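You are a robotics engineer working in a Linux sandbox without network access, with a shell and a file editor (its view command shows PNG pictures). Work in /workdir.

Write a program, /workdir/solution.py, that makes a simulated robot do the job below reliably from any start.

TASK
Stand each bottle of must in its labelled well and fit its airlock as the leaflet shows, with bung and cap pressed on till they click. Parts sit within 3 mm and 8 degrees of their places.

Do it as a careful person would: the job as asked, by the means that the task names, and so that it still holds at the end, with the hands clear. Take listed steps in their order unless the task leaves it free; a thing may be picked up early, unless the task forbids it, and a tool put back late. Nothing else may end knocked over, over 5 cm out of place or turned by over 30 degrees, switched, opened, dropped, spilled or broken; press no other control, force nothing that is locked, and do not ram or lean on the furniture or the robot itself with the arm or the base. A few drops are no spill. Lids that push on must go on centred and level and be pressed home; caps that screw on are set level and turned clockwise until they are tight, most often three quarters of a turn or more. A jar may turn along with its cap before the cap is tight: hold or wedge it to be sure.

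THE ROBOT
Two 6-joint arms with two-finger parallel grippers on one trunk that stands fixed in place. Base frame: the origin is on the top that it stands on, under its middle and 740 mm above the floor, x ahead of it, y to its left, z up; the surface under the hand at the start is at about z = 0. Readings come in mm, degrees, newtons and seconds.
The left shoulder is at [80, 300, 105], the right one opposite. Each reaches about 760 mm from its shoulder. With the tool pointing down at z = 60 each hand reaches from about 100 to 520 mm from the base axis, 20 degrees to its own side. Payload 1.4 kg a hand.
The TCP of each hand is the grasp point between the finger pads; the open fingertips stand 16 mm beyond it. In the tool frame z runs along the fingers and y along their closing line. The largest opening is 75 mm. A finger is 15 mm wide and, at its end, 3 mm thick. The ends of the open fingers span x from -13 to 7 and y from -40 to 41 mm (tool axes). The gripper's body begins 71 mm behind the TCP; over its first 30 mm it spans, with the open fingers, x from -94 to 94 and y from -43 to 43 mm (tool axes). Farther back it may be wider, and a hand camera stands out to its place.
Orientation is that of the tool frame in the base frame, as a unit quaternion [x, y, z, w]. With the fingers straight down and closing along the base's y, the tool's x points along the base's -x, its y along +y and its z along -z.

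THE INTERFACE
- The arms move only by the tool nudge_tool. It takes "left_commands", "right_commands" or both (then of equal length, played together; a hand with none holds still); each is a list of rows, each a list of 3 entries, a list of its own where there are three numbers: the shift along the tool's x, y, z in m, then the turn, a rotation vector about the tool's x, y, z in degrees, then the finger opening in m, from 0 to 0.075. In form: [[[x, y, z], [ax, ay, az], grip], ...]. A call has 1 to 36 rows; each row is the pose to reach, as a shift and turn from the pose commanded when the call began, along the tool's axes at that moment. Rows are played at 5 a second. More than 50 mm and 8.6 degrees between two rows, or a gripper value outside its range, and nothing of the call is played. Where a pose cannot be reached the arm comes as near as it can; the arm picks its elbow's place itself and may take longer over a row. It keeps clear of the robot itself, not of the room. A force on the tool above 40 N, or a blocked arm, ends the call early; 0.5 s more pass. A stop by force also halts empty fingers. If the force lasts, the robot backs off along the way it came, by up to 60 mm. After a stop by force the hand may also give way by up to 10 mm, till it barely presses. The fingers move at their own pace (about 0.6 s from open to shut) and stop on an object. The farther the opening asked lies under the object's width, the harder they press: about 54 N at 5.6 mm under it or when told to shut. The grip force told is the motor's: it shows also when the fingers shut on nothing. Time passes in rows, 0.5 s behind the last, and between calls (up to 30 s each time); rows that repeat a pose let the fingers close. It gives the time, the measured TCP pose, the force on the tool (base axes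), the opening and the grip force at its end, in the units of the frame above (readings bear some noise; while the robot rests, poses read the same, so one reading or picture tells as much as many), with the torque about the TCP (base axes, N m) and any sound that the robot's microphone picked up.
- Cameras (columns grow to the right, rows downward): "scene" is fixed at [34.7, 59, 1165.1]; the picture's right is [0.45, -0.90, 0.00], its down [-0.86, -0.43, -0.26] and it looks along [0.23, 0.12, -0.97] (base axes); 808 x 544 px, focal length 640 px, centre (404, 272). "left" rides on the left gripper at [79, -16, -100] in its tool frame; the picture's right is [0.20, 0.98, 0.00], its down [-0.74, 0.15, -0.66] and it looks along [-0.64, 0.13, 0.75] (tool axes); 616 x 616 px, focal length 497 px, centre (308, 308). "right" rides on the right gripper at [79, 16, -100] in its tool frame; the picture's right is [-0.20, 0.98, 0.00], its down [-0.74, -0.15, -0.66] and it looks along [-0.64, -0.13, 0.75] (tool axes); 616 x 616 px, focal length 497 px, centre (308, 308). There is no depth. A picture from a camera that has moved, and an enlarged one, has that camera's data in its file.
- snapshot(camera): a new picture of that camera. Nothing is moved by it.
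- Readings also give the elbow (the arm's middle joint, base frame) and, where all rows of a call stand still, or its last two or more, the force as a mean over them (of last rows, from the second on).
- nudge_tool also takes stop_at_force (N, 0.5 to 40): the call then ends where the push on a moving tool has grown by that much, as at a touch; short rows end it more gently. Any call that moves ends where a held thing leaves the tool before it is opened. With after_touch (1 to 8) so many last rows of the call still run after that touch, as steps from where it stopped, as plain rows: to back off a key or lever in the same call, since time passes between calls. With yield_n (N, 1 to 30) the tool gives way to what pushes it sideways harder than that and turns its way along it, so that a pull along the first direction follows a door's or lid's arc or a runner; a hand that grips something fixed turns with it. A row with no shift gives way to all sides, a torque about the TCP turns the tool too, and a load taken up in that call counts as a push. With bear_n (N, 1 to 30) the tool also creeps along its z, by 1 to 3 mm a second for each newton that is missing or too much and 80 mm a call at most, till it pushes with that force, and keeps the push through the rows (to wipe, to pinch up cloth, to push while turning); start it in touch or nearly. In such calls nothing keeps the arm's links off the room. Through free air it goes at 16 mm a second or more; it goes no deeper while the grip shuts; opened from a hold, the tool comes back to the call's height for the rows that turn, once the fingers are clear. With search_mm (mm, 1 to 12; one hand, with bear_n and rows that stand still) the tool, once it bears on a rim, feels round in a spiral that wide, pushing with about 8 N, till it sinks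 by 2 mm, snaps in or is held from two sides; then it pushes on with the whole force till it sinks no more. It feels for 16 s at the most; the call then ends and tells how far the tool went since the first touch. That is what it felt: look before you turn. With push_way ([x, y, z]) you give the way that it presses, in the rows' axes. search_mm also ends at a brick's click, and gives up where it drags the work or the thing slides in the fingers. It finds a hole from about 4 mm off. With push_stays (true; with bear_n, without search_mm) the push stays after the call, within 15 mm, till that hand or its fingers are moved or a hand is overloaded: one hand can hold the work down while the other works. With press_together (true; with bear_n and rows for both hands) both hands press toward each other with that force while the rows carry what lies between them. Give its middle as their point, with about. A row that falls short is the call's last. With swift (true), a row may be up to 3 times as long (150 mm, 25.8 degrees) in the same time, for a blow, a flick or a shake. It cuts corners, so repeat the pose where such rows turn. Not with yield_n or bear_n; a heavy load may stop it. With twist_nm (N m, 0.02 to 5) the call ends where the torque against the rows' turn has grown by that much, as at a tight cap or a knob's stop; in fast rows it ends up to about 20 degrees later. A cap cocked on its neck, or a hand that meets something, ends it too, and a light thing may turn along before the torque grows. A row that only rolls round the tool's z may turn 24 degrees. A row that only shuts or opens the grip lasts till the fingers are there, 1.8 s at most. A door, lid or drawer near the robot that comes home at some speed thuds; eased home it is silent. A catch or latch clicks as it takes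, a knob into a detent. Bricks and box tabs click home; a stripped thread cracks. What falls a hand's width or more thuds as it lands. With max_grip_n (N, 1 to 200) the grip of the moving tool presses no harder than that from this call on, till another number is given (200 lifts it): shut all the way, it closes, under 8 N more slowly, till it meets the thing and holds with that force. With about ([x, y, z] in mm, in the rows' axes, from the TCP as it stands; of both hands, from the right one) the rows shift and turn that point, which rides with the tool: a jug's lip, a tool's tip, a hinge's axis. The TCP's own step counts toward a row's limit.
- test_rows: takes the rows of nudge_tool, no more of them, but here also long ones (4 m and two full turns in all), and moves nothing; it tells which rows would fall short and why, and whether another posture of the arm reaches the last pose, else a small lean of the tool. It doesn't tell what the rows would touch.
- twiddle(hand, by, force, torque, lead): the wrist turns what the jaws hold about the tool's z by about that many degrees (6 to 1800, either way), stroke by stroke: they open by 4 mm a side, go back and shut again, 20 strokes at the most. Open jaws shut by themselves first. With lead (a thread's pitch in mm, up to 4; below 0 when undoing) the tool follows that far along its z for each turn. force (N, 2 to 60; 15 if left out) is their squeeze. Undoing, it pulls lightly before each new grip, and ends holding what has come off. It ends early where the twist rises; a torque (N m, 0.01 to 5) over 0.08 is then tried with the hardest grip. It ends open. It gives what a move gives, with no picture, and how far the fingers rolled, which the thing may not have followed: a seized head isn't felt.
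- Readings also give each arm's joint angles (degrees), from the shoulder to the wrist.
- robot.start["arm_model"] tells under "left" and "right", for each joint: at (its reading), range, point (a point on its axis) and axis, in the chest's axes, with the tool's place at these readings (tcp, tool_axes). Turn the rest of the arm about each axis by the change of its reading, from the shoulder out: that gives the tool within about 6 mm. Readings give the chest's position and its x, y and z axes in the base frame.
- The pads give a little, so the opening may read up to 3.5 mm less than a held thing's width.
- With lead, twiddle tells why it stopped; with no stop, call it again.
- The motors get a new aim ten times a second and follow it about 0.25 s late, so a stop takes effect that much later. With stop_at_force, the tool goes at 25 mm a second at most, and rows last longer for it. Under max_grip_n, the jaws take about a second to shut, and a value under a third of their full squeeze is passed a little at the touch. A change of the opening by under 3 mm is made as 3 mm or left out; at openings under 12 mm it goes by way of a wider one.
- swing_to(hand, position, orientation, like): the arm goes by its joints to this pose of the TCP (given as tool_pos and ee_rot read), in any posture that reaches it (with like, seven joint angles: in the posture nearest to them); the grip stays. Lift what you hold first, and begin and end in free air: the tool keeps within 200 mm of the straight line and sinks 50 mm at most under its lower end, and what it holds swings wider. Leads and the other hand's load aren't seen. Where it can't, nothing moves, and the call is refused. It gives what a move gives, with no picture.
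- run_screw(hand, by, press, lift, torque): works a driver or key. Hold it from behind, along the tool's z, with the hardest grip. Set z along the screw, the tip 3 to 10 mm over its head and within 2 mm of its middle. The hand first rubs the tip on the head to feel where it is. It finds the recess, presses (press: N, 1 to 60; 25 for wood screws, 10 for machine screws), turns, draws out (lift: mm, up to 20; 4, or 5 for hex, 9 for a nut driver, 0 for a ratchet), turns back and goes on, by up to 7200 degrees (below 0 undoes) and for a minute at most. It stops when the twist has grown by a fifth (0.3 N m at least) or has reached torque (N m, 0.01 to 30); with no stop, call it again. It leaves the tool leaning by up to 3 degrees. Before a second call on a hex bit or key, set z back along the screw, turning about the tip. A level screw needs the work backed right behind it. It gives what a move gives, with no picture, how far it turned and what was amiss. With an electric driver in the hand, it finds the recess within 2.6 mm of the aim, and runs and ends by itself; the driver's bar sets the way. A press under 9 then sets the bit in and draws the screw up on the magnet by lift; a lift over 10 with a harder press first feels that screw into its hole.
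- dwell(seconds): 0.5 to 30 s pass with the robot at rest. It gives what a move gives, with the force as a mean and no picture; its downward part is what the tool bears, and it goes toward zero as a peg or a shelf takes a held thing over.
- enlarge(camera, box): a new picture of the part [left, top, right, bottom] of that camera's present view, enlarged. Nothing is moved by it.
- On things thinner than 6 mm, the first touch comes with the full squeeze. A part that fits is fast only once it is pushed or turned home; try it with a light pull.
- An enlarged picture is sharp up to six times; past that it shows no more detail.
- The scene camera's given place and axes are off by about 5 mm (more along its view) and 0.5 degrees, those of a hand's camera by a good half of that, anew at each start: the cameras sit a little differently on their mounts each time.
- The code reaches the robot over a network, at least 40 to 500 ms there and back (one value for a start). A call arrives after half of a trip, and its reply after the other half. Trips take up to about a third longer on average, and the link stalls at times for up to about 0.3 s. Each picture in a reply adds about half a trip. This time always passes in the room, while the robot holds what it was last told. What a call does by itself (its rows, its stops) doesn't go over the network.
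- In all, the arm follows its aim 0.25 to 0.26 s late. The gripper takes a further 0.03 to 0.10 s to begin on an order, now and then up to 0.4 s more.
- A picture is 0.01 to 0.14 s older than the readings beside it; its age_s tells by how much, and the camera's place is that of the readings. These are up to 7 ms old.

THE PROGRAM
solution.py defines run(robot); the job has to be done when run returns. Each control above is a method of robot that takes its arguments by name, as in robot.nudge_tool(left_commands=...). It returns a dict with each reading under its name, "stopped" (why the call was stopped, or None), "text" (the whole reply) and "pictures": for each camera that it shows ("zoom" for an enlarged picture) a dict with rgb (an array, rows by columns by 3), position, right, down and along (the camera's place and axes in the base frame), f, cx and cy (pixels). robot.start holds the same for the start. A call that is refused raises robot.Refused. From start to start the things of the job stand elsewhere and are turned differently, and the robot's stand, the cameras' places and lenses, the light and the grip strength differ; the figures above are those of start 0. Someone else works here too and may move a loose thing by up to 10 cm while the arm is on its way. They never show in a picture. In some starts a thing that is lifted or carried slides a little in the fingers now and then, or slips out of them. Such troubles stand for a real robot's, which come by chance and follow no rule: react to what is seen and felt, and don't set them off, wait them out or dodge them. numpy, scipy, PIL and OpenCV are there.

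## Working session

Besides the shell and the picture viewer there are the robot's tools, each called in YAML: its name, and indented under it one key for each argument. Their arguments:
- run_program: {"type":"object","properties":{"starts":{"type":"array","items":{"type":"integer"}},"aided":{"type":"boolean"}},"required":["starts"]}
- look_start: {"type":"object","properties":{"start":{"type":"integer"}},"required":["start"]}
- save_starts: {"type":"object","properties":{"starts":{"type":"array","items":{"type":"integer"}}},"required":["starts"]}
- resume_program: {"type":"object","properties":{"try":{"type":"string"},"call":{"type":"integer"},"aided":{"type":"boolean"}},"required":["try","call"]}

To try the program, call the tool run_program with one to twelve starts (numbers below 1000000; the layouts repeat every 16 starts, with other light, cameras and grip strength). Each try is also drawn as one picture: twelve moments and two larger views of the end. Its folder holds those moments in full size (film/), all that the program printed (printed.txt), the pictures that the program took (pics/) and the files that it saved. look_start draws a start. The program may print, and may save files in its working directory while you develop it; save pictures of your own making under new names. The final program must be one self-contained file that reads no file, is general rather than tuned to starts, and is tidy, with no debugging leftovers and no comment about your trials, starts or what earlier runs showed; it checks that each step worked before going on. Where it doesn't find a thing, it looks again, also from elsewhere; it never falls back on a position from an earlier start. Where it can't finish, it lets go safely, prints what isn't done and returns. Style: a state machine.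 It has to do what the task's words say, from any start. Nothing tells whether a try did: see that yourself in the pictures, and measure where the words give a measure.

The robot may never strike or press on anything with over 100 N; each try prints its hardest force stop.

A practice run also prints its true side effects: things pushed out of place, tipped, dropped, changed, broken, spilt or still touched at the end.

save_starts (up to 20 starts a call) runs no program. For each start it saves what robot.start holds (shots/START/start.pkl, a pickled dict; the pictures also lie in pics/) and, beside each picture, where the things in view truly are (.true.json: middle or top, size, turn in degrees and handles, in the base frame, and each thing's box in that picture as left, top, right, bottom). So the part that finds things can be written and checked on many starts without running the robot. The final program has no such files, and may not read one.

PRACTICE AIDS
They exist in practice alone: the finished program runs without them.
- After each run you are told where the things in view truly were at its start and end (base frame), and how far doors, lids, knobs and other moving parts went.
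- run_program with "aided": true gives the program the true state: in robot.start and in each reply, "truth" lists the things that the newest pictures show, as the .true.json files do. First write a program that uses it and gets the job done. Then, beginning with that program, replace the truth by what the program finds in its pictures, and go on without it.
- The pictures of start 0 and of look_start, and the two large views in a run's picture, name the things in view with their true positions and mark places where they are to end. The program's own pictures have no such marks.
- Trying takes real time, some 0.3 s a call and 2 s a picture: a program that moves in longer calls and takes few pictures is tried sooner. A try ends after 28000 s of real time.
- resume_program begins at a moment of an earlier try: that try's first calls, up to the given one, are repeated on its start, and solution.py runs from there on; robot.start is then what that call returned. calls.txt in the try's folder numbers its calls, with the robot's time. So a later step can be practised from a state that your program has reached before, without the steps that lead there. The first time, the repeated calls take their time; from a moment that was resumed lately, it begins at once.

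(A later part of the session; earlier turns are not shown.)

```bash
cd /workdir && ls && ls src dev && wc -l src/* && cat src/10_base.py src/20_kin.py
```

```text
dev
pics
runs
shots
solution.py
src
start0
v
dev:
__pycache__
build.py
col1.py
data.py
devlog.py
dims.py
dims2.py
dims3.py
e_survey.py
exp.py
f1.py
fing.py
fing2.py
fing3.py
fingX.npy
kin.py
layouts.json
mont.py
sol.py
sv.py
t1.py
t2.py
t3.py
t4.py
t5.py
t6.py
vis0.py
x1.py
x_common.py

src:
10_base.py
20_kin.py
30_arm.py
40_shapes.py
50_vision.py
60_cameras.py
70_plan.py
75_grasp.py
80_hand.py
  118 src/10_base.py
  106 src/20_kin.py
  157 src/30_arm.py
  201 src/40_shapes.py
  244 src/50_vision.py
   76 src/60_cameras.py
  152 src/70_plan.py
   66 src/75_grasp.py
   52 src/80_hand.py
 1172 total
"""Stand three bottles of must in their labelled wells and fit their airlocks.

The scene camera gives a rough map of the table. Every grasp and every fit is then steered by the
hand's own camera, which finds the outlines of the known parts. Lengths are in mm; angles are in
degrees unless a helper says otherwise.
"""
import copy
import itertools
from dataclasses import dataclass, field

import cv2
import numpy as np
from scipy.sparse.csgraph import dijkstra
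from scipy.spatial.transform import Rotation

UP = np.array([0.0, 0.0, 1.0])


# ---------------------------------------------------------------------------------------------
# Geometry
# ---------------------------------------------------------------------------------------------

def norm(v):
    return np.linalg.norm(v, axis=-1)


def unit(v):
    v = np.asarray(v, float)
    return v / np.maximum(norm(v), 1e-12)[..., None]


def wrap(angle):
    return (angle + 180.0) % 360.0 - 180.0


def heading(v):
    return np.degrees(np.arctan2(v[1], v[0]))


def level(azimuth):
    """The horizontal unit vector with this heading."""
    return np.array([np.cos(np.radians(azimuth)), np.sin(np.radians(azimuth)), 0.0 * azimuth])


def angle_between(a, b):
    return np.degrees(np.arccos(np.clip(unit(a) @ unit(b), -1.0, 1.0)))


def about(axis, angle):
    """Rotation matrices about the coordinate axis 0, 1 or 2, for one angle or an array of them."""
    c, s = np.cos(np.radians(angle)), np.sin(np.radians(angle))
    i, j = (axis + 1) % 3, (axis + 2) % 3
    rot = np.zeros(np.shape(angle) + (3, 3))
    rot[..., axis, axis] = 1.0
    rot[..., i, i], rot[..., i, j], rot[..., j, i], rot[..., j, j] = c, -s, s, c
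    return rot


def turn(vector):
    return Rotation.from_rotvec(vector, degrees=True).as_matrix()


def turn_vector(rot):
    return Rotation.from_matrix(rot).as_rotvec(degrees=True)


def aligning(a, b):
    """The least rotation that takes the direction a to b."""
    axis = np.cross(unit(a), unit(b))
    if norm(axis) < 1e-9:
        axis = np.cross(a, [0.6, 0.8, 0.0])
    return turn(unit(axis) * angle_between(a, b))


@dataclass
class Pose:
    pos: np.ndarray
    rot: np.ndarray = field(default_factory=lambda: np.eye(3))

    @property
    def axis(self):
        return self.rot[:, 2]

    def apply(self, points):
        return np.asarray(points, float) @ self.rot.T + self.pos

    def local(self, points):
        return (np.asarray(points, float) - self.pos) @ self.rot

    def along(self, distance):
        return self.pos + distance * self.axis

    def inverse(self):
        return Pose(-self.pos @ self.rot, self.rot.T)

    def __matmul__(self, other):
        return Pose(self.apply(other.pos), self.rot @ other.rot)

    def shifted(self, shift):
        return Pose(self.pos + shift, self.rot)

    def turned(self, rot, centre):
        return Pose(centre + rot @ (self.pos - centre), rot @ self.rot)

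    def towards(self, other, share):
        return Pose(self.pos + share * (other.pos - self.pos),
                    turn(share * turn_vector(other.rot @ self.rot.T)) @ self.rot)

    def apart(self, other):
        """Distance and angle to another pose."""
        return norm(other.pos - self.pos), norm(turn_vector(other.rot @ self.rot.T))


def tool_rot(azimuth, tilt):
    """Fingers leaning by tilt from straight down towards azimuth, their closing line level."""
    return about(2, azimuth) @ about(1, 180.0 - np.asarray(tilt, float))


# ---------------------------------------------------------------------------------------------
# The robot's kinematics and shape
# ---------------------------------------------------------------------------------------------

SIDE = {"left": 1.0, "right": -1.0}
LIMITS = np.array([[-148, 173], [-88, 118], [2, 175], [-88, 88], [2, 178], [-118, 118]], float)
SHOULDER_OUT, UPPER_ARM, WRIST = 20.0, 264.0, 74.1
FOREARM = np.array([-60.0, 0.0, 245.0])
HAND = np.array([44.0, 0.0, 166.2])
WIDE_OPEN = 75.0


def arm_root(hand):
    return np.array([60.0, 300.0 * SIDE[hand], 105.0])


def links(hand, q):
    """Origins and axes of upper arm, forearm, wrist and tool, for joint angles of shape (..., 6)."""
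    q, side = np.asarray(q, float), SIDE[hand]
    trunk = about(2, -side * q[..., 0])
    upper = trunk @ about(1, q[..., 1])
    fore = upper @ about(1, q[..., 2])
    wrist = fore @ about(1, q[..., 3])
    tool = wrist @ about(0, -side * (q[..., 4] - 90.0)) @ about(2, -side * q[..., 5])
    shoulder = arm_root(hand) + SHOULDER_OUT * trunk[..., 0]
    elbow = shoulder + UPPER_ARM * upper[..., 2]
    pivot = elbow + fore @ FOREARM
    tcp = pivot + WRIST * wrist[..., 2] + tool @ HAND
    return (shoulder, upper), (elbow, fore), (pivot, wrist), (tcp, tool)


def forward(hand, q):
    return Pose(*links(hand, q)[3])


def inverse(hand, pos, rot):
    """Joint angles for tool poses of any leading shape; NaN where the arm is too short."""
    side = SIDE[hand]
    reach = pos - rot @ HAND - arm_root(hand)
    yaw = np.degrees(np.arctan2(reach[..., 1], reach[..., 0]))
    flat = about(2, -yaw) @ rot
    pitch = np.degrees(np.arctan2(flat[..., 0, 2], flat[..., 2, 2])) % 360.0
    rest = about(1, -pitch) @ flat
    out = norm(reach[..., :2]) - SHOULDER_OUT - WRIST * np.sin(np.radians(pitch))
    high = reach[..., 2] - WRIST * np.cos(np.radians(pitch))
    fore = norm(FOREARM)
    cosine = (out ** 2 + high ** 2 - UPPER_ARM ** 2 - fore ** 2) / (2 * UPPER_ARM * fore)
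    bend = np.arccos(np.where(abs(cosine) <= 1, cosine, np.nan))
    shoulder = np.degrees(np.arctan2(out, high)
                          - np.arctan2(fore * np.sin(bend), UPPER_ARM + fore * np.cos(bend)))
    elbow = np.degrees(bend + np.arctan2(-FOREARM[0], FOREARM[2]))
    return np.stack([-side * yaw, shoulder, elbow, pitch - shoulder - elbow,
                     90.0 - side * np.degrees(np.arctan2(-rest[..., 1, 2], rest[..., 2, 2])),
                     -side * np.degrees(np.arctan2(-rest[..., 0, 1], rest[..., 0, 0]))], -1)


def joint_room(q):
    """Degrees left to the nearest joint limit; a nearly straight elbow counts as a limit."""
    room = np.minimum(q - LIMITS[:, 0], LIMITS[:, 1] - q).min(-1)
    return np.nan_to_num(np.minimum(room, (q[..., 2] - 26.0) / 2), nan=-99.0)


def jacobian(hand, q):
    """Shift (mm) and turn (degrees) of the tool for one degree of each joint."""
    here = forward(hand, q)
    pos, rot = links(hand, q + 0.01 * np.eye(6))[3]
    return np.hstack([pos - here.pos, turn_vector(rot @ here.rot.T)]).T / 0.01


def beads(start, end, count):
    """A row of balls (x, y, z, radius) from one ball to another."""
    return np.linspace(np.array(start, float), np.array(end, float), count)


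def hand_balls(hand, opening):
    """Balls that cover gripper and camera, in tool axes; the fingers' come first."""
    balls = []
    for sign in (1, -1):
        y = opening / 2
        finger = np.vstack([beads([-1, y + 1.5, 11, 5], [-1, y + 4, -8, 8], 4),
                            beads([-6, y + 8, -20, 11], [-10, y + 22, -54, 19], 3),
                            beads([-17, y + 4, -6, 7], [-48, y + 13, -38, 14], 4),
                            beads([-42, y + 24, -60, 19], [-84, y + 22, -63, 20], 2)])
        balls.append(finger * [1, sign, 1, 1])
    balls += [beads([x, -36, -80, 20], [x, 36, -80, 20], 4) for x in (-10, -44, -78)]
    side = -16 * SIDE[hand]
    balls += [beads([-44, 0, -110, 33], [-44, 0, -166, 35], 3), [[-80, 0, -102, 22]],
              beads([5, side / 4, -112, 9], [58, side, -108, 9], 4), [[83, side, -105, 20]]]
    return np.vstack(balls)


FINGER_BALLS, HAND_BALLS = 26, 47
ARM_BALLS = (beads([0, 0, 60, 40], [0, 0, 264, 48], 6),
             np.vstack([[[-35, 0, 15, 50]], beads([-60, 0, 55, 40], [-60, 0, 245, 42], 6)]),
             np.array([[-38, 0, 74, 38], [-78, 0, 74, 38], [0, 0, 35, 40]], float))


def body_balls(hand, q, tool_balls):
    """Centres (..., n, 3) and radii (n) of the balls of a hand, followed by those of its arm."""
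    frames = links(hand, q)
    groups = list(zip((frames[3],) + frames[:3], (tool_balls,) + ARM_BALLS))
    centres = [origin[..., None, :] + balls[:, :3] @ np.swapaxes(axes, -1, -2)
               for (origin, axes), balls in groups]
    return np.concatenate(centres, -2), np.concatenate([balls[:, 3] for _, balls in groups])
```

```bash
cd /workdir && cat src/30_arm.py src/40_shapes.py
```

```text
# ---------------------------------------------------------------------------------------------
# Moving the arms
# ---------------------------------------------------------------------------------------------

class Setback(Exception):
    """A step did not work out; the job looks again and takes it up anew."""


class Link:
    """The robot's controls, with the latest readings kept."""

    def __init__(self, robot):
        self.robot = robot
        self.readings = robot.start

    def call(self, control, **arguments):
        reply = getattr(self.robot, control)(**arguments)
        if "left_tool_pos" in reply:
            self.readings = reply
        return reply

    def picture(self, camera, box=None):
        if box is None:
            return self.call("snapshot", camera=camera)["pictures"][camera]
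        return self.call("enlarge", camera=camera, box=[int(b) for b in box])["pictures"]["zoom"]


class Arm:
    """One arm. Its joints stop short of their aim by friction and hang off it under load; both are
    learnt from the readings and added to the commands."""

    FRICTION = np.array([0.4, 0.8, 0.65, 0.9, 0.55, 0.7])
    SCATTER = np.array([0.15, 0.2, 0.3, 0.12, 0.08, 0.1])
    ROWS = 36

    def __init__(self, link, hand):
        self.link, self.hand = link, hand
        self.aim = self.pose
        self.grip = WIDE_OPEN
        self.sag = np.zeros(6)
        self.friction = self.FRICTION.copy()
        self.doubt = np.tile(np.diag([0.5, 0.04]), (6, 1, 1))

    def reading(self, name):
        return self.link.readings[f"{self.hand}_{name}"]

    @property
    def pose(self):
        return Pose(np.array(self.reading("tool_pos")), Rotation.from_quat(self.reading("ee_rot")).as_matrix())

    @property
    def joints(self):
        coarse = np.delete(self.reading("joint angles"), 2)
        fine = self.solve(self.pose)
        return fine if np.all(abs(fine - coarse) < 0.4) else coarse

    @property
    def opening(self):
        return self.reading("opening")

    @property
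    def force(self):
        return np.array(self.link.readings.get(f"{self.hand}_mean force", self.reading("contact_force")))

    def solve(self, pose):
        return inverse(self.hand, pose.pos, pose.rot)

    def rows(self, start, poses):
        steps = [start.inverse() @ pose for pose in poses]
        return {f"{self.hand}_commands":
                [[(step.pos / 1000).tolist(), turn_vector(step.rot).tolist(), self.grip / 1000] for step in steps]}

    def play(self, poses, **options):
        """Commands the poses in turn. Returns the last reply; raises if the arm is stopped."""
        path, last = [], self.aim
        for pose in poses:
            distance, angle = last.apart(pose)
            count = int(max(distance / 45, angle / 8)) + 1
            path += [last.towards(pose, (k + 1) / count) for k in range(count)]
            last = pose
        for first in range(0, len(path), self.ROWS):
            chunk = path[first:first + self.ROWS]
            reply = self.link.call("nudge_tool", **self.rows(self.aim, chunk), **options)
            self.aim = chunk[-1]
            if reply["stopped"] or "out of reach" in reply["text"]:
                self.aim = self.pose
                raise Setback(f"the {self.hand} arm was stopped: {reply['stopped'] or 'out of reach'}")
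        return reply

    def hold(self, rows=3, **options):
        return self.play([self.aim] * rows, **options)

    def set_grip(self, opening, **options):
        self.grip = float(np.clip(opening, 0.0, WIDE_OPEN))
        return self.hold(2, **options)

    def load_changed(self):
        self.doubt[1:4, 0, 0] += 1.0

    def follow(self, path, settle=3, **options):
        """Takes the joints through the rows of path, each pushed past its friction."""
        path = np.asarray(path)
        start = self.joints
        steps = np.diff(np.vstack([start, path]), axis=0)
        ways = np.zeros_like(steps)
        for k, step in enumerate(steps):
            ways[k] = np.where(abs(step) > 0.02, np.sign(step), ways[k - 1] if k else 0.0)
        ways *= abs(path - start).max(0) > 0.06
        aims = list(path + ways * self.friction)
        aims += [aims[-1]] * settle + [path[-1]]
        reply = self.play([forward(self.hand, np.clip(q - self.sag, *LIMITS.T)) for q in aims], **options)
        self.learn(ways[-1], self.joints - path[-1], abs(steps).sum(0).max())
        return reply

    def learn(self, ways, miss, travel):
        """A Kalman step on each moved joint's sag and friction."""
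        self.doubt += np.diag([0.002 + min(0.02 * travel, 0.5) ** 2, 0.001])
        for j in np.flatnonzero(ways):
            sense = np.array([1.0, -ways[j]])
            gain = self.doubt[j] @ sense / (sense @ self.doubt[j] @ sense + self.SCATTER[j] ** 2)
            change = gain * np.clip(miss[j], -4.0, 4.0)
            self.sag[j] = np.clip(self.sag[j] + change[0], -8.0, 8.0)
            self.friction[j] = np.clip(self.friction[j] + change[1], 0.1, 2.5)
            self.doubt[j] -= np.outer(gain, sense @ self.doubt[j])

    def line(self, goal, step=12.0):
        """Joint rows for a straight move of the tool that eases in and out."""
        here = self.pose
        distance, angle = here.apart(goal)
        count = int(1.3 * max(distance / step, 4 * angle / step)) + 1
        shares = 0.5 - 0.5 * np.cos(np.pi * np.arange(1, count + 1) / count)
        path = np.array([self.solve(here.towards(goal, share)) for share in shares])
        if np.isnan(path).any() or (abs(np.clip(path, *LIMITS.T) - path) > 1.0).any():
            raise Setback(f"the {self.hand} arm cannot reach along that line")
        return path

    def glide(self, goal, step=12.0, **options):
        return self.follow(self.line(goal, step), **options)

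    def swing(self, q):
        """Goes to the joint angles q in short swings; also makes the commanded pose known again."""
        start = self.joints
        count = int(abs(q - start).max() / 30) + 1
        for k in range(count):
            way = start + (q - start) * (k + 1) / count
            pose = forward(self.hand, way)
            reply = self.link.call("swing_to", hand=self.hand, position=pose.pos.tolist(),
                                   orientation=Rotation.from_matrix(pose.rot).as_quat().tolist(),
                                   like=np.insert(way, 2, 0.0).tolist())
            self.aim = pose
            if reply["stopped"]:
                self.aim = self.pose
                raise Setback(f"the {self.hand} arm was stopped: {reply['stopped']}")
        self.sag[:] = 0.0
        self.load_changed()


# ---------------------------------------------------------------------------------------------
# What the things look like
# ---------------------------------------------------------------------------------------------

# A colour is a list of boxes in (lightness, redness, yellowness): logarithms of ratios to the
# colour of the table, which cancels the light and the camera's cast.
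COLOURS = {
    "red": [((-1.6, 1.0), (0.28, 2.0), (-0.35, 0.45))],
    "scarlet": [((-0.3, 1.0), (0.25, 2.0), (-0.35, -0.01))],
    "orange": [((-0.4, 1.0), (0.28, 0.85), (0.01, 0.35))],
    "blue": [((-1.2, 1.0), (-1.2, -0.38), (-0.9, -0.32))],
    "white": [((0.08, 1.5), (-0.32, -0.075), (-0.3, -0.04))],
    "grey": [((-0.8, 1.5), (-0.32, -0.075), (-0.3, -0.04))],
    "wood": [((0.15, 0.95), (-0.07, 0.08), (0.085, 0.26))],
    "plum": [((-1.5, -0.45), (0.07, 0.6), (-0.5, 0.06))],
    "grape": [((-1.3, 0.1), (-0.5, -0.09), (0.15, 1.3))],
    "quince": [((-1.2, 0.1), (-0.03, 0.22), (0.28, 1.6))],
    "plum foam": [((-0.45, 0.8), (-0.2, -0.05), (-0.13, 0.035))],
    "grape foam": [((-0.5, 0.8), (-0.4, -0.14), (0.04, 0.4))],
    "quince foam": [((-0.4, 0.8), (-0.135, -0.03), (0.08, 0.4))],
    "table": [((-0.5, 0.35), (-0.06, 0.06), (-0.07, 0.075))],
}
SOFTNESS = np.array([0.2, 0.04, 0.04])


def arc(radius, z, first=-165, last=165, count=12):
    """Points on a level circle; the angle 0 lies along x."""
    angles = np.radians(np.linspace(first, last, count))
    return np.stack([radius * np.cos(angles), radius * np.sin(angles), np.full(count, float(z))], -1)


def rim(radius, low, high, margin):
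    """Points just outside (or inside) the silhouette of an upright cylinder that is seen from -x."""
    r = radius + margin
    return np.vstack([arc(r, high + margin / 2, -90, 90, 9), arc(r, low - margin / 2, 90, 270, 9),
                      arc(r, (low + high) / 2, -90, 90, 2)])


def lattice(xs, ys, zs):
    return np.array(list(itertools.product(xs, ys, zs)), float)


class Lathe:
    """A turned solid about z. Its profile (radius, z) runs from the axis at the foot to that at the top."""

    def __init__(self, profile):
        self.profile = np.array(profile, float)
        steps = np.diff(self.profile, axis=0)
        self.lengths = norm(steps)
        self.facing = unit(np.stack([steps[:, 1], -steps[:, 0]], -1))
        self.radius, self.top = self.profile.max(0)
        section = np.zeros((int(self.top * 10) + 5, int(self.radius * 10) + 5), np.uint8)
        cv2.fillPoly(section, [np.round(self.profile * 10 + [0, 2]).astype(np.int32)], 1)
        self.section = cv2.erode(section, np.ones((3, 3), np.uint8)) > 0

    def blocks(self, points, ways):
        """Whether the rays from these points run into the solid."""
        reach = np.arange(0.5, 2.6 * self.radius, max(0.5, self.radius / 30))
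        spots = points[:, None] + ways[:, None] * reach[:, None]
        rows = np.clip(np.round(spots[..., 2] * 10 + 2).astype(int), 0, self.section.shape[0] - 1)
        columns = np.minimum(np.round(norm(spots[..., :2]) * 10).astype(int), self.section.shape[1] - 1)
        return self.section[rows, columns].any(1)

    def outline(self, eye, step):
        """Points and tangents of the edges that show from eye: limbs, rims and creases."""
        off, side = max(norm(eye[:2]), 1e-6), heading(eye)
        parts = []
        for k, ((r, z), (out, up)) in enumerate(zip(self.profile, self.facing)):
            if k and r > 0.5:
                angles = np.linspace(-180, 180, max(8, int(6.3 * r / step)), endpoint=False)
                both = self.facing[k - 1:k + 1]
                seen = both[:, :1] * (off * np.cos(np.radians(angles)) - r) + both[:, 1:] * (eye[2] - z) > 0
                bend = np.linalg.det(both)
                shown = ((seen[0] ^ seen[1]) & (bend > 0)) | (seen.all(0) & (abs(bend) > 0.45))
                normal = unit(both.sum(0))
                local = np.array([[r, 0, z], [0, 1, 0], [normal[0], 0, normal[1]]])
                parts.append(local @ about(2, angles[shown] + side).swapaxes(1, 2))
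            if out > 0.05 and self.lengths[k] > 1.5 and abs(r - up * (eye[2] - z) / out) < off:
                angle = np.degrees(np.arccos((r - up * (eye[2] - z) / out) / off))
                count = max(1, int(self.lengths[k] / step))
                local = np.tile([[r, 0, z], [-up, 0, out], [out, 0, up]], (count, 1, 1))
                local[:, 0] += local[:, 1] * self.lengths[k] * (np.arange(count)[:, None] + 0.5) / count
                parts += [local @ about(2, side + sign * angle).T for sign in (1, -1)]
        points, tangents, normals = np.concatenate(parts).swapaxes(0, 1)
        free = ~self.blocks(points + 0.1 * normals, unit(eye - points))
        return points[free], tangents[free]

    def hulls(self):
        """Convex clouds of points that together make up the silhouette."""
        return [np.vstack([arc(r0, z0, count=16), arc(r1, z1, count=16)])
                for (r0, z0), (r1, z1) in zip(self.profile, self.profile[1:]) if z1 > z0]


class Clear:
    """Turned solids that show through one another."""

    def __init__(self, *solids):
        self.solids = solids
        self.radius, self.top = solids[0].radius, solids[0].top
        self.hulls = solids[0].hulls

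    def outline(self, eye, step):
        return [np.vstack(part) for part in zip(*(solid.outline(eye, step) for solid in self.solids))]


class Block:
    """A box on the table, long along x, with round wells in its top."""

    def __init__(self, size, wells=(), well_radius=0.0):
        self.size, self.wells, self.well_radius = np.array(size, float), wells, well_radius
        self.radius, self.top = norm(self.size[:2]) / 2, self.size[2]

    def outline(self, eye, step):
        half, middle = self.size / 2, self.top / 2 * UP
        points, tangents = [], []
        for along, first, second in np.eye(3)[[[0, 1, 2], [1, 2, 0], [2, 0, 1]]]:
            for a, b in itertools.product((first, -first), (second, -second)):
                centre = middle + (a + b) * half
                if max(a @ (eye - centre), b @ (eye - centre)) > 0 and (a + b)[2] >= 0:
                    spread = np.arange(step - along @ half, along @ half, 2 * step)
                    points.append(centre + spread[:, None] * along)
                    tangents.append(np.tile(along, (len(spread), 1)))
        for x in self.wells:
            circle = arc(1.0, 0.0, -177, 177, int(6.3 * self.well_radius / step))
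            points.append(circle * self.well_radius + [x, 0, self.top])
            tangents.append(np.cross(UP, circle))
        return np.vstack(points), np.vstack(tangents)

    def hulls(self):
        x, y = self.size[:2] / 2
        return [lattice((-x, x), (-y, y), (0, self.top))]


BUNG = Lathe([(0, 0), (11.2, 0), (11.6, 16), (16, 16), (16, 27), (15, 28), (6.5, 28), (5, 26.5), (5, 8), (0, 8)])
CUP = Lathe([(0, 0), (4.6, 0), (4.6, 20.5), (17.2, 20.5), (17.2, 54.9), (16.2, 55.9), (14, 55.9), (14, 24),
             (4.6, 24), (4.6, 62.8), (3.4, 64), (0, 64)])
BELL = Lathe([(0, 0), (9.5, 0), (9.5, 31.6), (8, 33.1), (0, 33.1)])
CAP = Lathe([(0, 0), (20.6, 0), (20.6, 22.5), (19.1, 24), (0, 24)])
BOTTLE = Clear(Lathe([(0, 0), (28, 0), (30, 3), (30, 86), (24.9, 99), (15.3, 119), (15.3, 133), (16.4, 133),
                      (16.4, 142), (12, 142), (12, 136), (0, 136)]),
               Lathe([(0, 4), (27, 4), (27, 86), (24.5, 96.5), (0, 96.5)]))
WELLS = (-90.0, 0.0, 90.0)
HOLDER = Block((288, 96, 38), WELLS, 33.0)
RACK = Block((202, 52, 8))
EASEL = Block((420, 193, 265))
FLAVOURS = ("plum", "grape", "quince")


def easel_face(across, up):
    """Points on the leaflet, which leans back; up runs from 0 at its foot to 1 at its top."""
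    return np.array([[x, -96.5 + 150 * u, 265 * u] for x in across for u in up])


def bottle_probes(flavour):
    return [(arc(18, 96.5, -110, 110, 10), f"{flavour} foam", 0.5),
            (np.vstack([arc(25, z, 115, 245, 5) for z in (12, 24, 72, 84)]), flavour, 0.5),
            (rim(30, 0, 90, 5), f"{flavour} foam", -0.5), (rim(30, 0, 90, 5), flavour, -0.5)]


@dataclass(frozen=True, eq=False)
class Kind:
    """Probes are (points, colour, weight). Those of a round thing are given as seen from -x."""
    name: str
    shape: object
    count: int
    probes: list
    yaws: tuple = ()
    rest: Pose = field(default_factory=lambda: Pose(np.zeros(3)))


KINDS = {kind.name: kind for kind in [
    Kind("leaflet", EASEL, 1,
         [(easel_face(range(-195, 196, 39), (0.04, 0.25, 0.5, 0.75, 0.96)), "white", 1.0),
          (np.vstack([easel_face(range(-195, 196, 26), (-0.05, 1.05)),
                      easel_face((-224, 224), np.linspace(0, 1, 10))]), "white", -1.0)], tuple(range(-120, -59, 4))),
    Kind("holder", HOLDER, 1,
         [(np.vstack([lattice(range(-135, 136, 30), (-41, 41), [38]), lattice((-135, -45, 45, 135), (-20, 0, 20), [38])]),
           "wood", 1.0),
          (np.vstack([lattice(range(-135, 136, 30), (-56, 56), [38]), lattice((-152, 152), range(-40, 41, 20), [38])]),
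           "wood", -1.0)], tuple(range(0, 180, 4))),
    Kind("rack", RACK, 1,
         [(lattice(range(-95, 96, 19), (-19, 19), [8]), "wood", 1.0),
          (np.vstack([lattice(range(-95, 96, 19), (-35, 35), [8]), lattice((-110, 110), range(-20, 21, 10), [8])]),
           "wood", -1.0)], tuple(range(0, 180, 6))),
    *[Kind(flavour, BOTTLE, 1, bottle_probes(flavour)) for flavour in FLAVOURS],
    Kind("bung", BUNG, 3, [(arc(11, 28), "orange", 0.6), (rim(16, 16, 28, -3), "red", 0.4),
                           (rim(16, 6, 28, 3), "red", -1.0)]),
    Kind("cup", CUP, 3, [(arc(15.4, 55.9, count=16), "white", 0.6), (rim(17.2, 20.5, 55.9, -3), "grey", 0.4),
                         (arc(10, 55.9), "white", -0.3), (rim(17.2, 20.5, 55.9, 3.5), "grey", -1.0)]),
    Kind("bell", BELL, 3, [(rim(9.5, 0, 33, -3), "blue", 1.0), (rim(9.5, 0, 33, 3), "blue", -1.0)]),
    Kind("cap", CAP, 3, [(np.vstack([arc(6, 24, count=4), arc(15, 24)]), "scarlet", 0.6),
                         (rim(20.6, 0, 24, -3), "red", 0.4), (rim(20.6, 0, 24, 3), "red", -1.0)]),
]}
LYING_CUP = Kind("cup", CUP, 3,
                 [(lattice((-7, 0, 7, 14, 20), (-8, 0, 8), [28]), "white", 0.75),
                  (lattice((-29, -25, -21), [0], [17.2]), "grey", 0.25),
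                  (np.vstack([lattice((-7, 6, 19), (-24, 24), [17.2]), lattice((-28, 36), (-12, 12), [17.2]),
                              lattice([41], [0], [17.2])]), "grey", -1.6)],
                 tuple(range(0, 360, 10)), Pose(np.array([-32.0, 0.0, 17.2]), about(1, 90.0)))
```

```bash
cd /workdir && cat src/50_vision.py src/60_cameras.py
```

```text
# ---------------------------------------------------------------------------------------------
# Finding things in pictures
# ---------------------------------------------------------------------------------------------

def camera_pose(picture):
    u, _, vt = np.linalg.svd(np.array([picture["right"], picture["down"], picture["along"]], float).T)
    return Pose(np.array(picture["position"], float), u @ vt)


class Lens:
    """A pinhole camera: its pose, focal length, centre and picture size."""

    def __init__(self, eye, focal, centre, size):
        self.eye, self.focal, self.centre, self.size = eye, focal, np.array(centre), np.array(size)

    def project(self, points):
        local = self.eye.local(points)
        return self.centre + self.focal * local[..., :2] / np.maximum(local[..., 2:], 1e-3)

    def scale(self, point):
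        """Pixels for each mm at a point."""
        return self.focal / max(self.eye.local(point)[2], 1.0)

    def inside(self, pixels, margin=2):
        return ((pixels >= margin) & (pixels <= self.size - 1 - margin)).all(-1)


class View(Lens):
    """A picture, with a mask of the parts of it that are hidden by something in front."""

    def __init__(self, picture, eye=None):
        super().__init__(eye or camera_pose(picture), picture["f"], (picture["cx"] - 0.5, picture["cy"] - 0.5),
                         picture["rgb"].shape[1::-1])
        self.rgb = cv2.GaussianBlur(picture["rgb"].astype(np.float32), (0, 0), 0.8)
        self.hidden = np.zeros(self.rgb.shape[:2], np.uint8)
        self.tint = None
        self.doubt = np.array([8, 8, 0.5, 0.3, 0.3, 8])
        self.maps = {}

    def lookup(self, image, pixels):
        spots = np.clip(pixels + 0.5, 0, self.size - 1).astype(int)
        return image[spots[..., 1], spots[..., 0]]

    def shows(self, pixels):
        return self.inside(pixels) & (self.lookup(self.hidden, pixels) == 0)

    def hide(self, hulls, margin=1.0):
        """Masks the convex hulls of these clouds of points, widened by margin (mm)."""
        for cloud in hulls:
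            cloud = cloud[self.eye.local(cloud)[:, 2] > 15]
            if len(cloud) > 2:
                hull = cv2.convexHull(np.clip(self.project(cloud), -9999, 9999).round().astype(np.int32))
                cv2.fillConvexPoly(self.hidden, hull, 1)
                width = int(2 * margin * self.scale(cloud.mean(0)))
                cv2.polylines(self.hidden, [hull], True, 1, min(max(width, 1), 200))

    def table_colour(self):
        pixels = self.project(lattice(range(100, 600, 10), range(-400, 410, 10), [0]))
        pixels = pixels[self.shows(pixels)]
        return np.median(self.lookup(self.rgb, pixels), 0) if len(pixels) > 200 else None

    def tone(self, rgb):
        logs = np.log((rgb + 10) / (self.tint + 10)).astype(np.float32)
        return logs @ np.array([[1 / 3, 1, 0], [1 / 3, -1, 1], [1 / 3, 0, -1]], np.float32)

    def likeness(self, colour):
        """How well each pixel matches a colour, from 0 to 1."""
        if not self.maps:
            self.maps["tone"] = cv2.split(self.tone(self.rgb))
        if colour not in self.maps:
            depths = [np.min([np.minimum(channel - low, high - channel) / np.float32(soft)
                              for channel, (low, high), soft in zip(self.maps["tone"], box, SOFTNESS)], 0)
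                      for box in COLOURS[colour]]
            self.maps[colour] = np.clip(np.max(depths, 0) + 0.5, 0, 1)
        return self.maps[colour]

    def edges(self, pixels, normals, reach):
        """Offset along each normal to the best edge within about reach pixels, and its contrast."""
        steps = np.arange(-int(reach) - 4.0, int(reach) + 5.0)
        sideways = normals[:, ::-1] * [-1, 1]
        profile = 0.0
        for side in (-1.5, 0.0, 1.5):
            spots = ((pixels + side * sideways)[:, None] + normals[:, None] * steps[:, None]).astype(np.float32)
            profile = profile + cv2.remap(self.rgb, spots, None, cv2.INTER_LINEAR, borderMode=cv2.BORDER_REPLICATE) / 3
        slope = norm(profile[:, 2:] - profile[:, :-2]) / 2
        before, here, after = slope[:, :-2], slope[:, 1:-1], slope[:, 2:]
        contrast = here / (profile[:, 2:-2].mean(2) + 40) * ((here >= before) & (here > after))
        contrast *= self.shows(spots[:, 2:-2])
        best = (np.sqrt(np.minimum(contrast, 0.2)) * np.exp(-0.5 * (steps[2:-2] / reach) ** 2)).argmax(1)
        pick = np.arange(len(best)), best
        bend = np.minimum(before[pick] - 2 * here[pick] + after[pick], -1e-6)
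        return steps[2:-2][best] + np.clip(0.5 * (before[pick] - after[pick]) / bend, -0.5, 0.5), contrast[pick]


def agreement(view, probes, origins, yaws):
    """How well the colours fit a thing at each of these places, and what share of it is in sight."""
    turns = about(2, yaws).swapaxes(1, 2)
    score, sight = 0.0, 1.0
    for points, colour, weight in probes:
        pixels = view.project(origins[:, None] + points @ turns)
        shown = view.shows(pixels)
        total = (view.lookup(view.likeness(colour), pixels) * shown).sum(1)
        score = score + weight * (total + (0.0 if weight > 0 else 0.5)) / (shown.sum(1) + 0.5)
        if weight > 0:
            sight = np.minimum(sight, shown.mean(1))
    return score, sight


def scan(view, kind, origins, least=0.3, most=6):
    """The best places among origins for a thing of this kind, as (score, pose)."""
    points, colour, _ = kind.probes[0]
    if kind.yaws:
        middle = view.project(origins + points.mean(0)[2] * UP)
        width = int(0.4 * kind.shape.radius * view.scale(origins.mean(0))) + 1 if len(origins) else 1
        nearby = cv2.blur(view.likeness(colour) * (view.hidden == 0), (width, width))
        origins = origins[view.inside(middle) & (view.lookup(nearby, middle) > 0.15)]
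        origins, yaws = np.repeat(origins, len(kind.yaws), 0), np.tile(kind.yaws, len(origins))
    else:
        yaws = heading((origins - view.eye.pos).T)
    for count in (3, 9):
        rough, _ = agreement(view, [(points[::max(1, len(points) // count)], colour, 1.0)], origins, yaws)
        origins, yaws = origins[rough > 0.25], yaws[rough > 0.25]
    score, sight = agreement(view, kind.probes, origins, yaws)
    score = score * np.clip(2.5 * sight - 0.8, 0, 1)
    found = []
    while len(found) < most and len(score) and score.max() > least:
        best = score.argmax()
        found.append((score[best], Pose(origins[best], about(2, yaws[best]))))
        score[norm(origins - origins[best]) < 1.6 * kind.shape.radius] = 0.0
    return found


@dataclass
class Fit:
    """A fitted pose; support is the share of its outline in sight that lies on edges."""
    pose: Pose
    support: float
    sight: float


def traced(view, shape, pose, step):
    """The outline of a shape in a view: its points, their pixels and the normals in the picture."""
    points, tangents = shape.outline(pose.local(view.eye.pos), step)
    pixels = view.project(pose.apply(points))
    along = unit(view.project(pose.apply(points + 0.1 * tangents)) - pixels)
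    return pose.apply(points), pixels, along[:, ::-1] * [1, -1]


def fit(view, shape, pose, doubt, reaches=(3.0, 2.0, 1.2, 0.8, 0.5, 0.4)):
    """Pulls a shape's outline onto the edges. doubt: how far it may shift (mm) and turn on each axis."""
    pivot = shape.top / 2
    start, stiffness = pose, np.diag(1 / np.square(doubt))
    scale = view.scale(pose.along(pivot))
    step = max(2.5 / scale, shape.radius / 25)
    support = sight = 0.0
    for reach in reaches:
        points, pixels, normals = traced(view, shape, pose, step)
        shown = view.shows(pixels)
        sight = shown.mean()
        if shown.sum() < 12:
            return Fit(pose, 0.0, sight)
        points, pixels, normals = points[shown], pixels[shown], normals[shown]
        width = max(reach * scale, 2.0)
        offsets, contrast = view.edges(pixels, normals, width)
        centre, depth = pose.along(pivot), view.eye.local(points)[:, 2:]
        pull = np.hstack([view.focal * normals, -((pixels - view.centre) * normals).sum(1, keepdims=True)])
        pull = pull / depth @ view.eye.rot.T
        slopes = np.hstack([pull, np.radians(np.cross(points - centre, pull))])
        moved = np.concatenate([centre - start.along(pivot), turn_vector(pose.rot @ start.rot.T)])
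        change, noise = np.zeros(6), width / 4
        for _ in range(4):
            miss = offsets - slopes @ change
            weights = np.clip(contrast / 0.03, 0, 1) ** 2 / (1 + (miss / noise) ** 2) / (3 * noise) ** 2
            change = np.linalg.solve(slopes.T * weights @ slopes + stiffness,
                                     slopes.T @ (weights * offsets) - stiffness @ moved)
        pose = pose.turned(turn(change[3:]), centre).shifted(change[:3])
        support = np.mean((abs(offsets - slopes @ change) < max(1.0, 0.2 * scale)) & (contrast > 0.015))
    return Fit(pose, support, sight)


@dataclass(eq=False)
class Thing:
    name: str
    pose: Pose
    quality: float = 1.0

    @property
    def shape(self):
        return KINDS[self.name].shape

    @property
    def middle(self):
        return self.pose.along(self.shape.top / 2)

    @property
    def lying(self):
        return self.pose.axis[2] < 0.7

    def hulls(self):
        return [self.pose.apply(cloud) for cloud in self.shape.hulls()]


def judged(view, kind, place):
    """The thing at a place that a scan found, rated by its colours, its edges and the table round it."""
    pose = place @ kind.rest
    score, sight = agreement(view, kind.probes, place.pos[None], np.array([heading(place.rot[:, 0])]))
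    quality = score[0] * np.clip(2.5 * sight[0] - 0.8, 0, 1)
    if kind.shape is not EASEL and quality > 0.2:
        result = fit(view, kind.shape, pose, view.doubt)
        ground = view.project(pose.along(kind.shape.top / 2) * [1, 1, 0] + arc(kind.shape.radius + 22, 0, count=24))
        table = view.lookup(view.likeness("table"), ground)[view.shows(ground)]
        quality *= min(0.2 + result.support, 1.0) * min(0.3 + 2.5 * table.sum() / (len(table) + 1), 1.0)
        pose = result.pose
    return Thing(kind.name, pose, quality)


def detect(view, kinds, origins, least=0.3):
    """The things of these kinds in a view, best first. Each hides its pixels from those that follow."""
    options = [(judged(view, kind, place), kind, place) for kind in kinds for _, place in scan(view, kind, origins)]
    hidden, things = view.hidden.copy(), []
    for thing, kind, place in sorted(options, key=lambda option: -option[0].quality):
        if things and thing.quality > least / 2:
            thing = judged(view, kind, place)
        if thing.quality > least:
            things.append(thing)
            view.hide(thing.hulls(), 1.5)
    view.hidden = hidden
    return things


def shifted_onto(view, kind, pose, spread):
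    """The pose moved across the line of sight to where the colours fit best, and their score."""
    place = pose @ kind.rest.inverse()
    local = copy.copy(view)
    local.eye = place.inverse() @ view.eye
    sight = kind.rest.along(kind.shape.top / 2) - local.eye.pos
    steps = np.linspace(-spread, spread, 2 * int(min(spread, 20)) + 1)
    origins = lattice(steps, steps, np.array([-0.5, 0.0, 0.5]) * spread) @ aligning(UP, sight).T
    yaw = 0.0 if kind.yaws else heading(sight)
    score, seen = agreement(local, kind.probes, origins, np.full(len(origins), yaw))
    best = (score * np.clip(4 * seen, 0, 1) - 0.08 * (norm(origins) / spread) ** 2).argmax()
    return pose.shifted(place.rot @ origins[best]), score[best]


class Fingers:
    """The edges of both open fingers as the hand's camera sees them, in tool axes."""

    OUTER = np.array([[8.2, 1.7, 14.0], [8.8, 6.6, -15.2], [10.2, 21.2, -52.0]])
    INNER = np.array([[6.3, 0.0, 15.0], [-4.0, 0.0, 15.0], [-16.3, -0.2, 0.5], [-44.0, 1.5, -32.0]])
    radius, top = 50.0, 0.0

    def __init__(self, opening):
        self.opening = opening

    def both(self, points):
        return [(points + [0, self.opening / 2, 0]) * [1, sign, 1] for sign in (1, -1)]

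    def outline(self, eye, step):
        """Tangents run so that the picture's normals point from the fingers into the open."""
        points, tangents = [], []
        for line, sense in ((self.OUTER[:2], 1), (self.INNER, -1)):
            for corners, sign in zip(self.both(line), (sense, -sense)):
                for a, b in zip(corners, corners[1:]):
                    points.append(a + np.linspace(0.08, 0.85, 10)[:, None] * (b - a))
                    tangents.append(np.tile(sign * unit(b - a), (10, 1)))
        return np.vstack(points), np.vstack(tangents)

    def hulls(self):
        tip = np.vstack([self.OUTER[:2], self.INNER[:3], [[-29, 0, -15], [-29, 6.6, -15], [8.8, 0, -15]]])
        root = np.vstack([tip[[1, 5, 6, 7]], lattice((-70, 11), (0, 27), (-62, -72))])
        return self.both(tip) + self.both(root) + [lattice((-90, 8), (-75, 75), (-58, -90))]


class HandCamera:
    """A hand's camera. Its views are placed by the arm's readings, so what it measures relative to
    the tool is exact even where the readings are off."""

    def __init__(self, arm):
        picture = arm.link.readings["pictures"][arm.hand]
        self.arm = arm
        self.told = self.mount = arm.pose.inverse() @ camera_pose(picture)
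        self.optics = picture["f"], (picture["cx"] - 0.5, picture["cy"] - 0.5), picture["rgb"].shape[1::-1]
        self.tint = None

    def lens(self, tool):
        return Lens(tool @ self.mount, *self.optics)

    def frame(self, points):
        """The square part of the picture that holds these points."""
        lens = self.lens(self.arm.pose)
        pixels = np.clip(lens.project(points), 0, lens.size)
        side = int(np.clip(np.ptp(pixels, axis=0).max(), lens.size[0] / 6 + 1, lens.size[0]))
        corner = np.clip((pixels.max(0) + pixels.min(0) - side) / 2, 0, lens.size - side).astype(int)
        return [*corner, *(corner + side)] if side < 0.9 * lens.size[0] else None

    def look(self, points=None):
        picture = self.arm.link.picture(self.arm.hand, None if points is None else self.frame(points))
        tool = camera_pose(picture) @ self.told.inverse()
        view = View(picture, tool @ self.mount)
        view.tool, view.tint = tool, self.tint
        view.doubt = np.array([10, 10, 8, 3, 3, 8])
        view.hide([tool.apply(cloud) for cloud in Fingers(self.arm.opening).hulls()], 0.7)
        return view

    def calibrate(self):
        """Finds how the camera sits on its mount from the outline of the open fingers."""
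        view = View(self.arm.link.picture(self.arm.hand), self.told)
        fingers = Fingers(self.arm.opening)
        points, _, normals = traced(view, fingers, Pose(np.zeros(3)), 1.0)
        shifts = lattice(np.arange(-9, 9.1, 1.5), np.arange(-9, 9.1, 1.0), np.arange(-9, 9.1, 1.5))
        pixels = view.project(points + shifts[:, None])
        light = cv2.GaussianBlur(np.log(view.rgb.mean(2) + 20), (0, 0), 2.0)
        contrast = (view.lookup(light, pixels + 3 * normals) - view.lookup(light, pixels - 3 * normals)).mean(1)
        guess = Pose(shifts[(contrast - 0.001 * norm(shifts) ** 2).argmax()])
        result = fit(view, fingers, guess, [3, 3, 3, 0.1, 0.1, 0.1], (1.5, 1.0, 0.7, 0.5))
        if result.support > 0.6:
            self.mount = result.pose.inverse() @ self.told
        return result.support > 0.6
```

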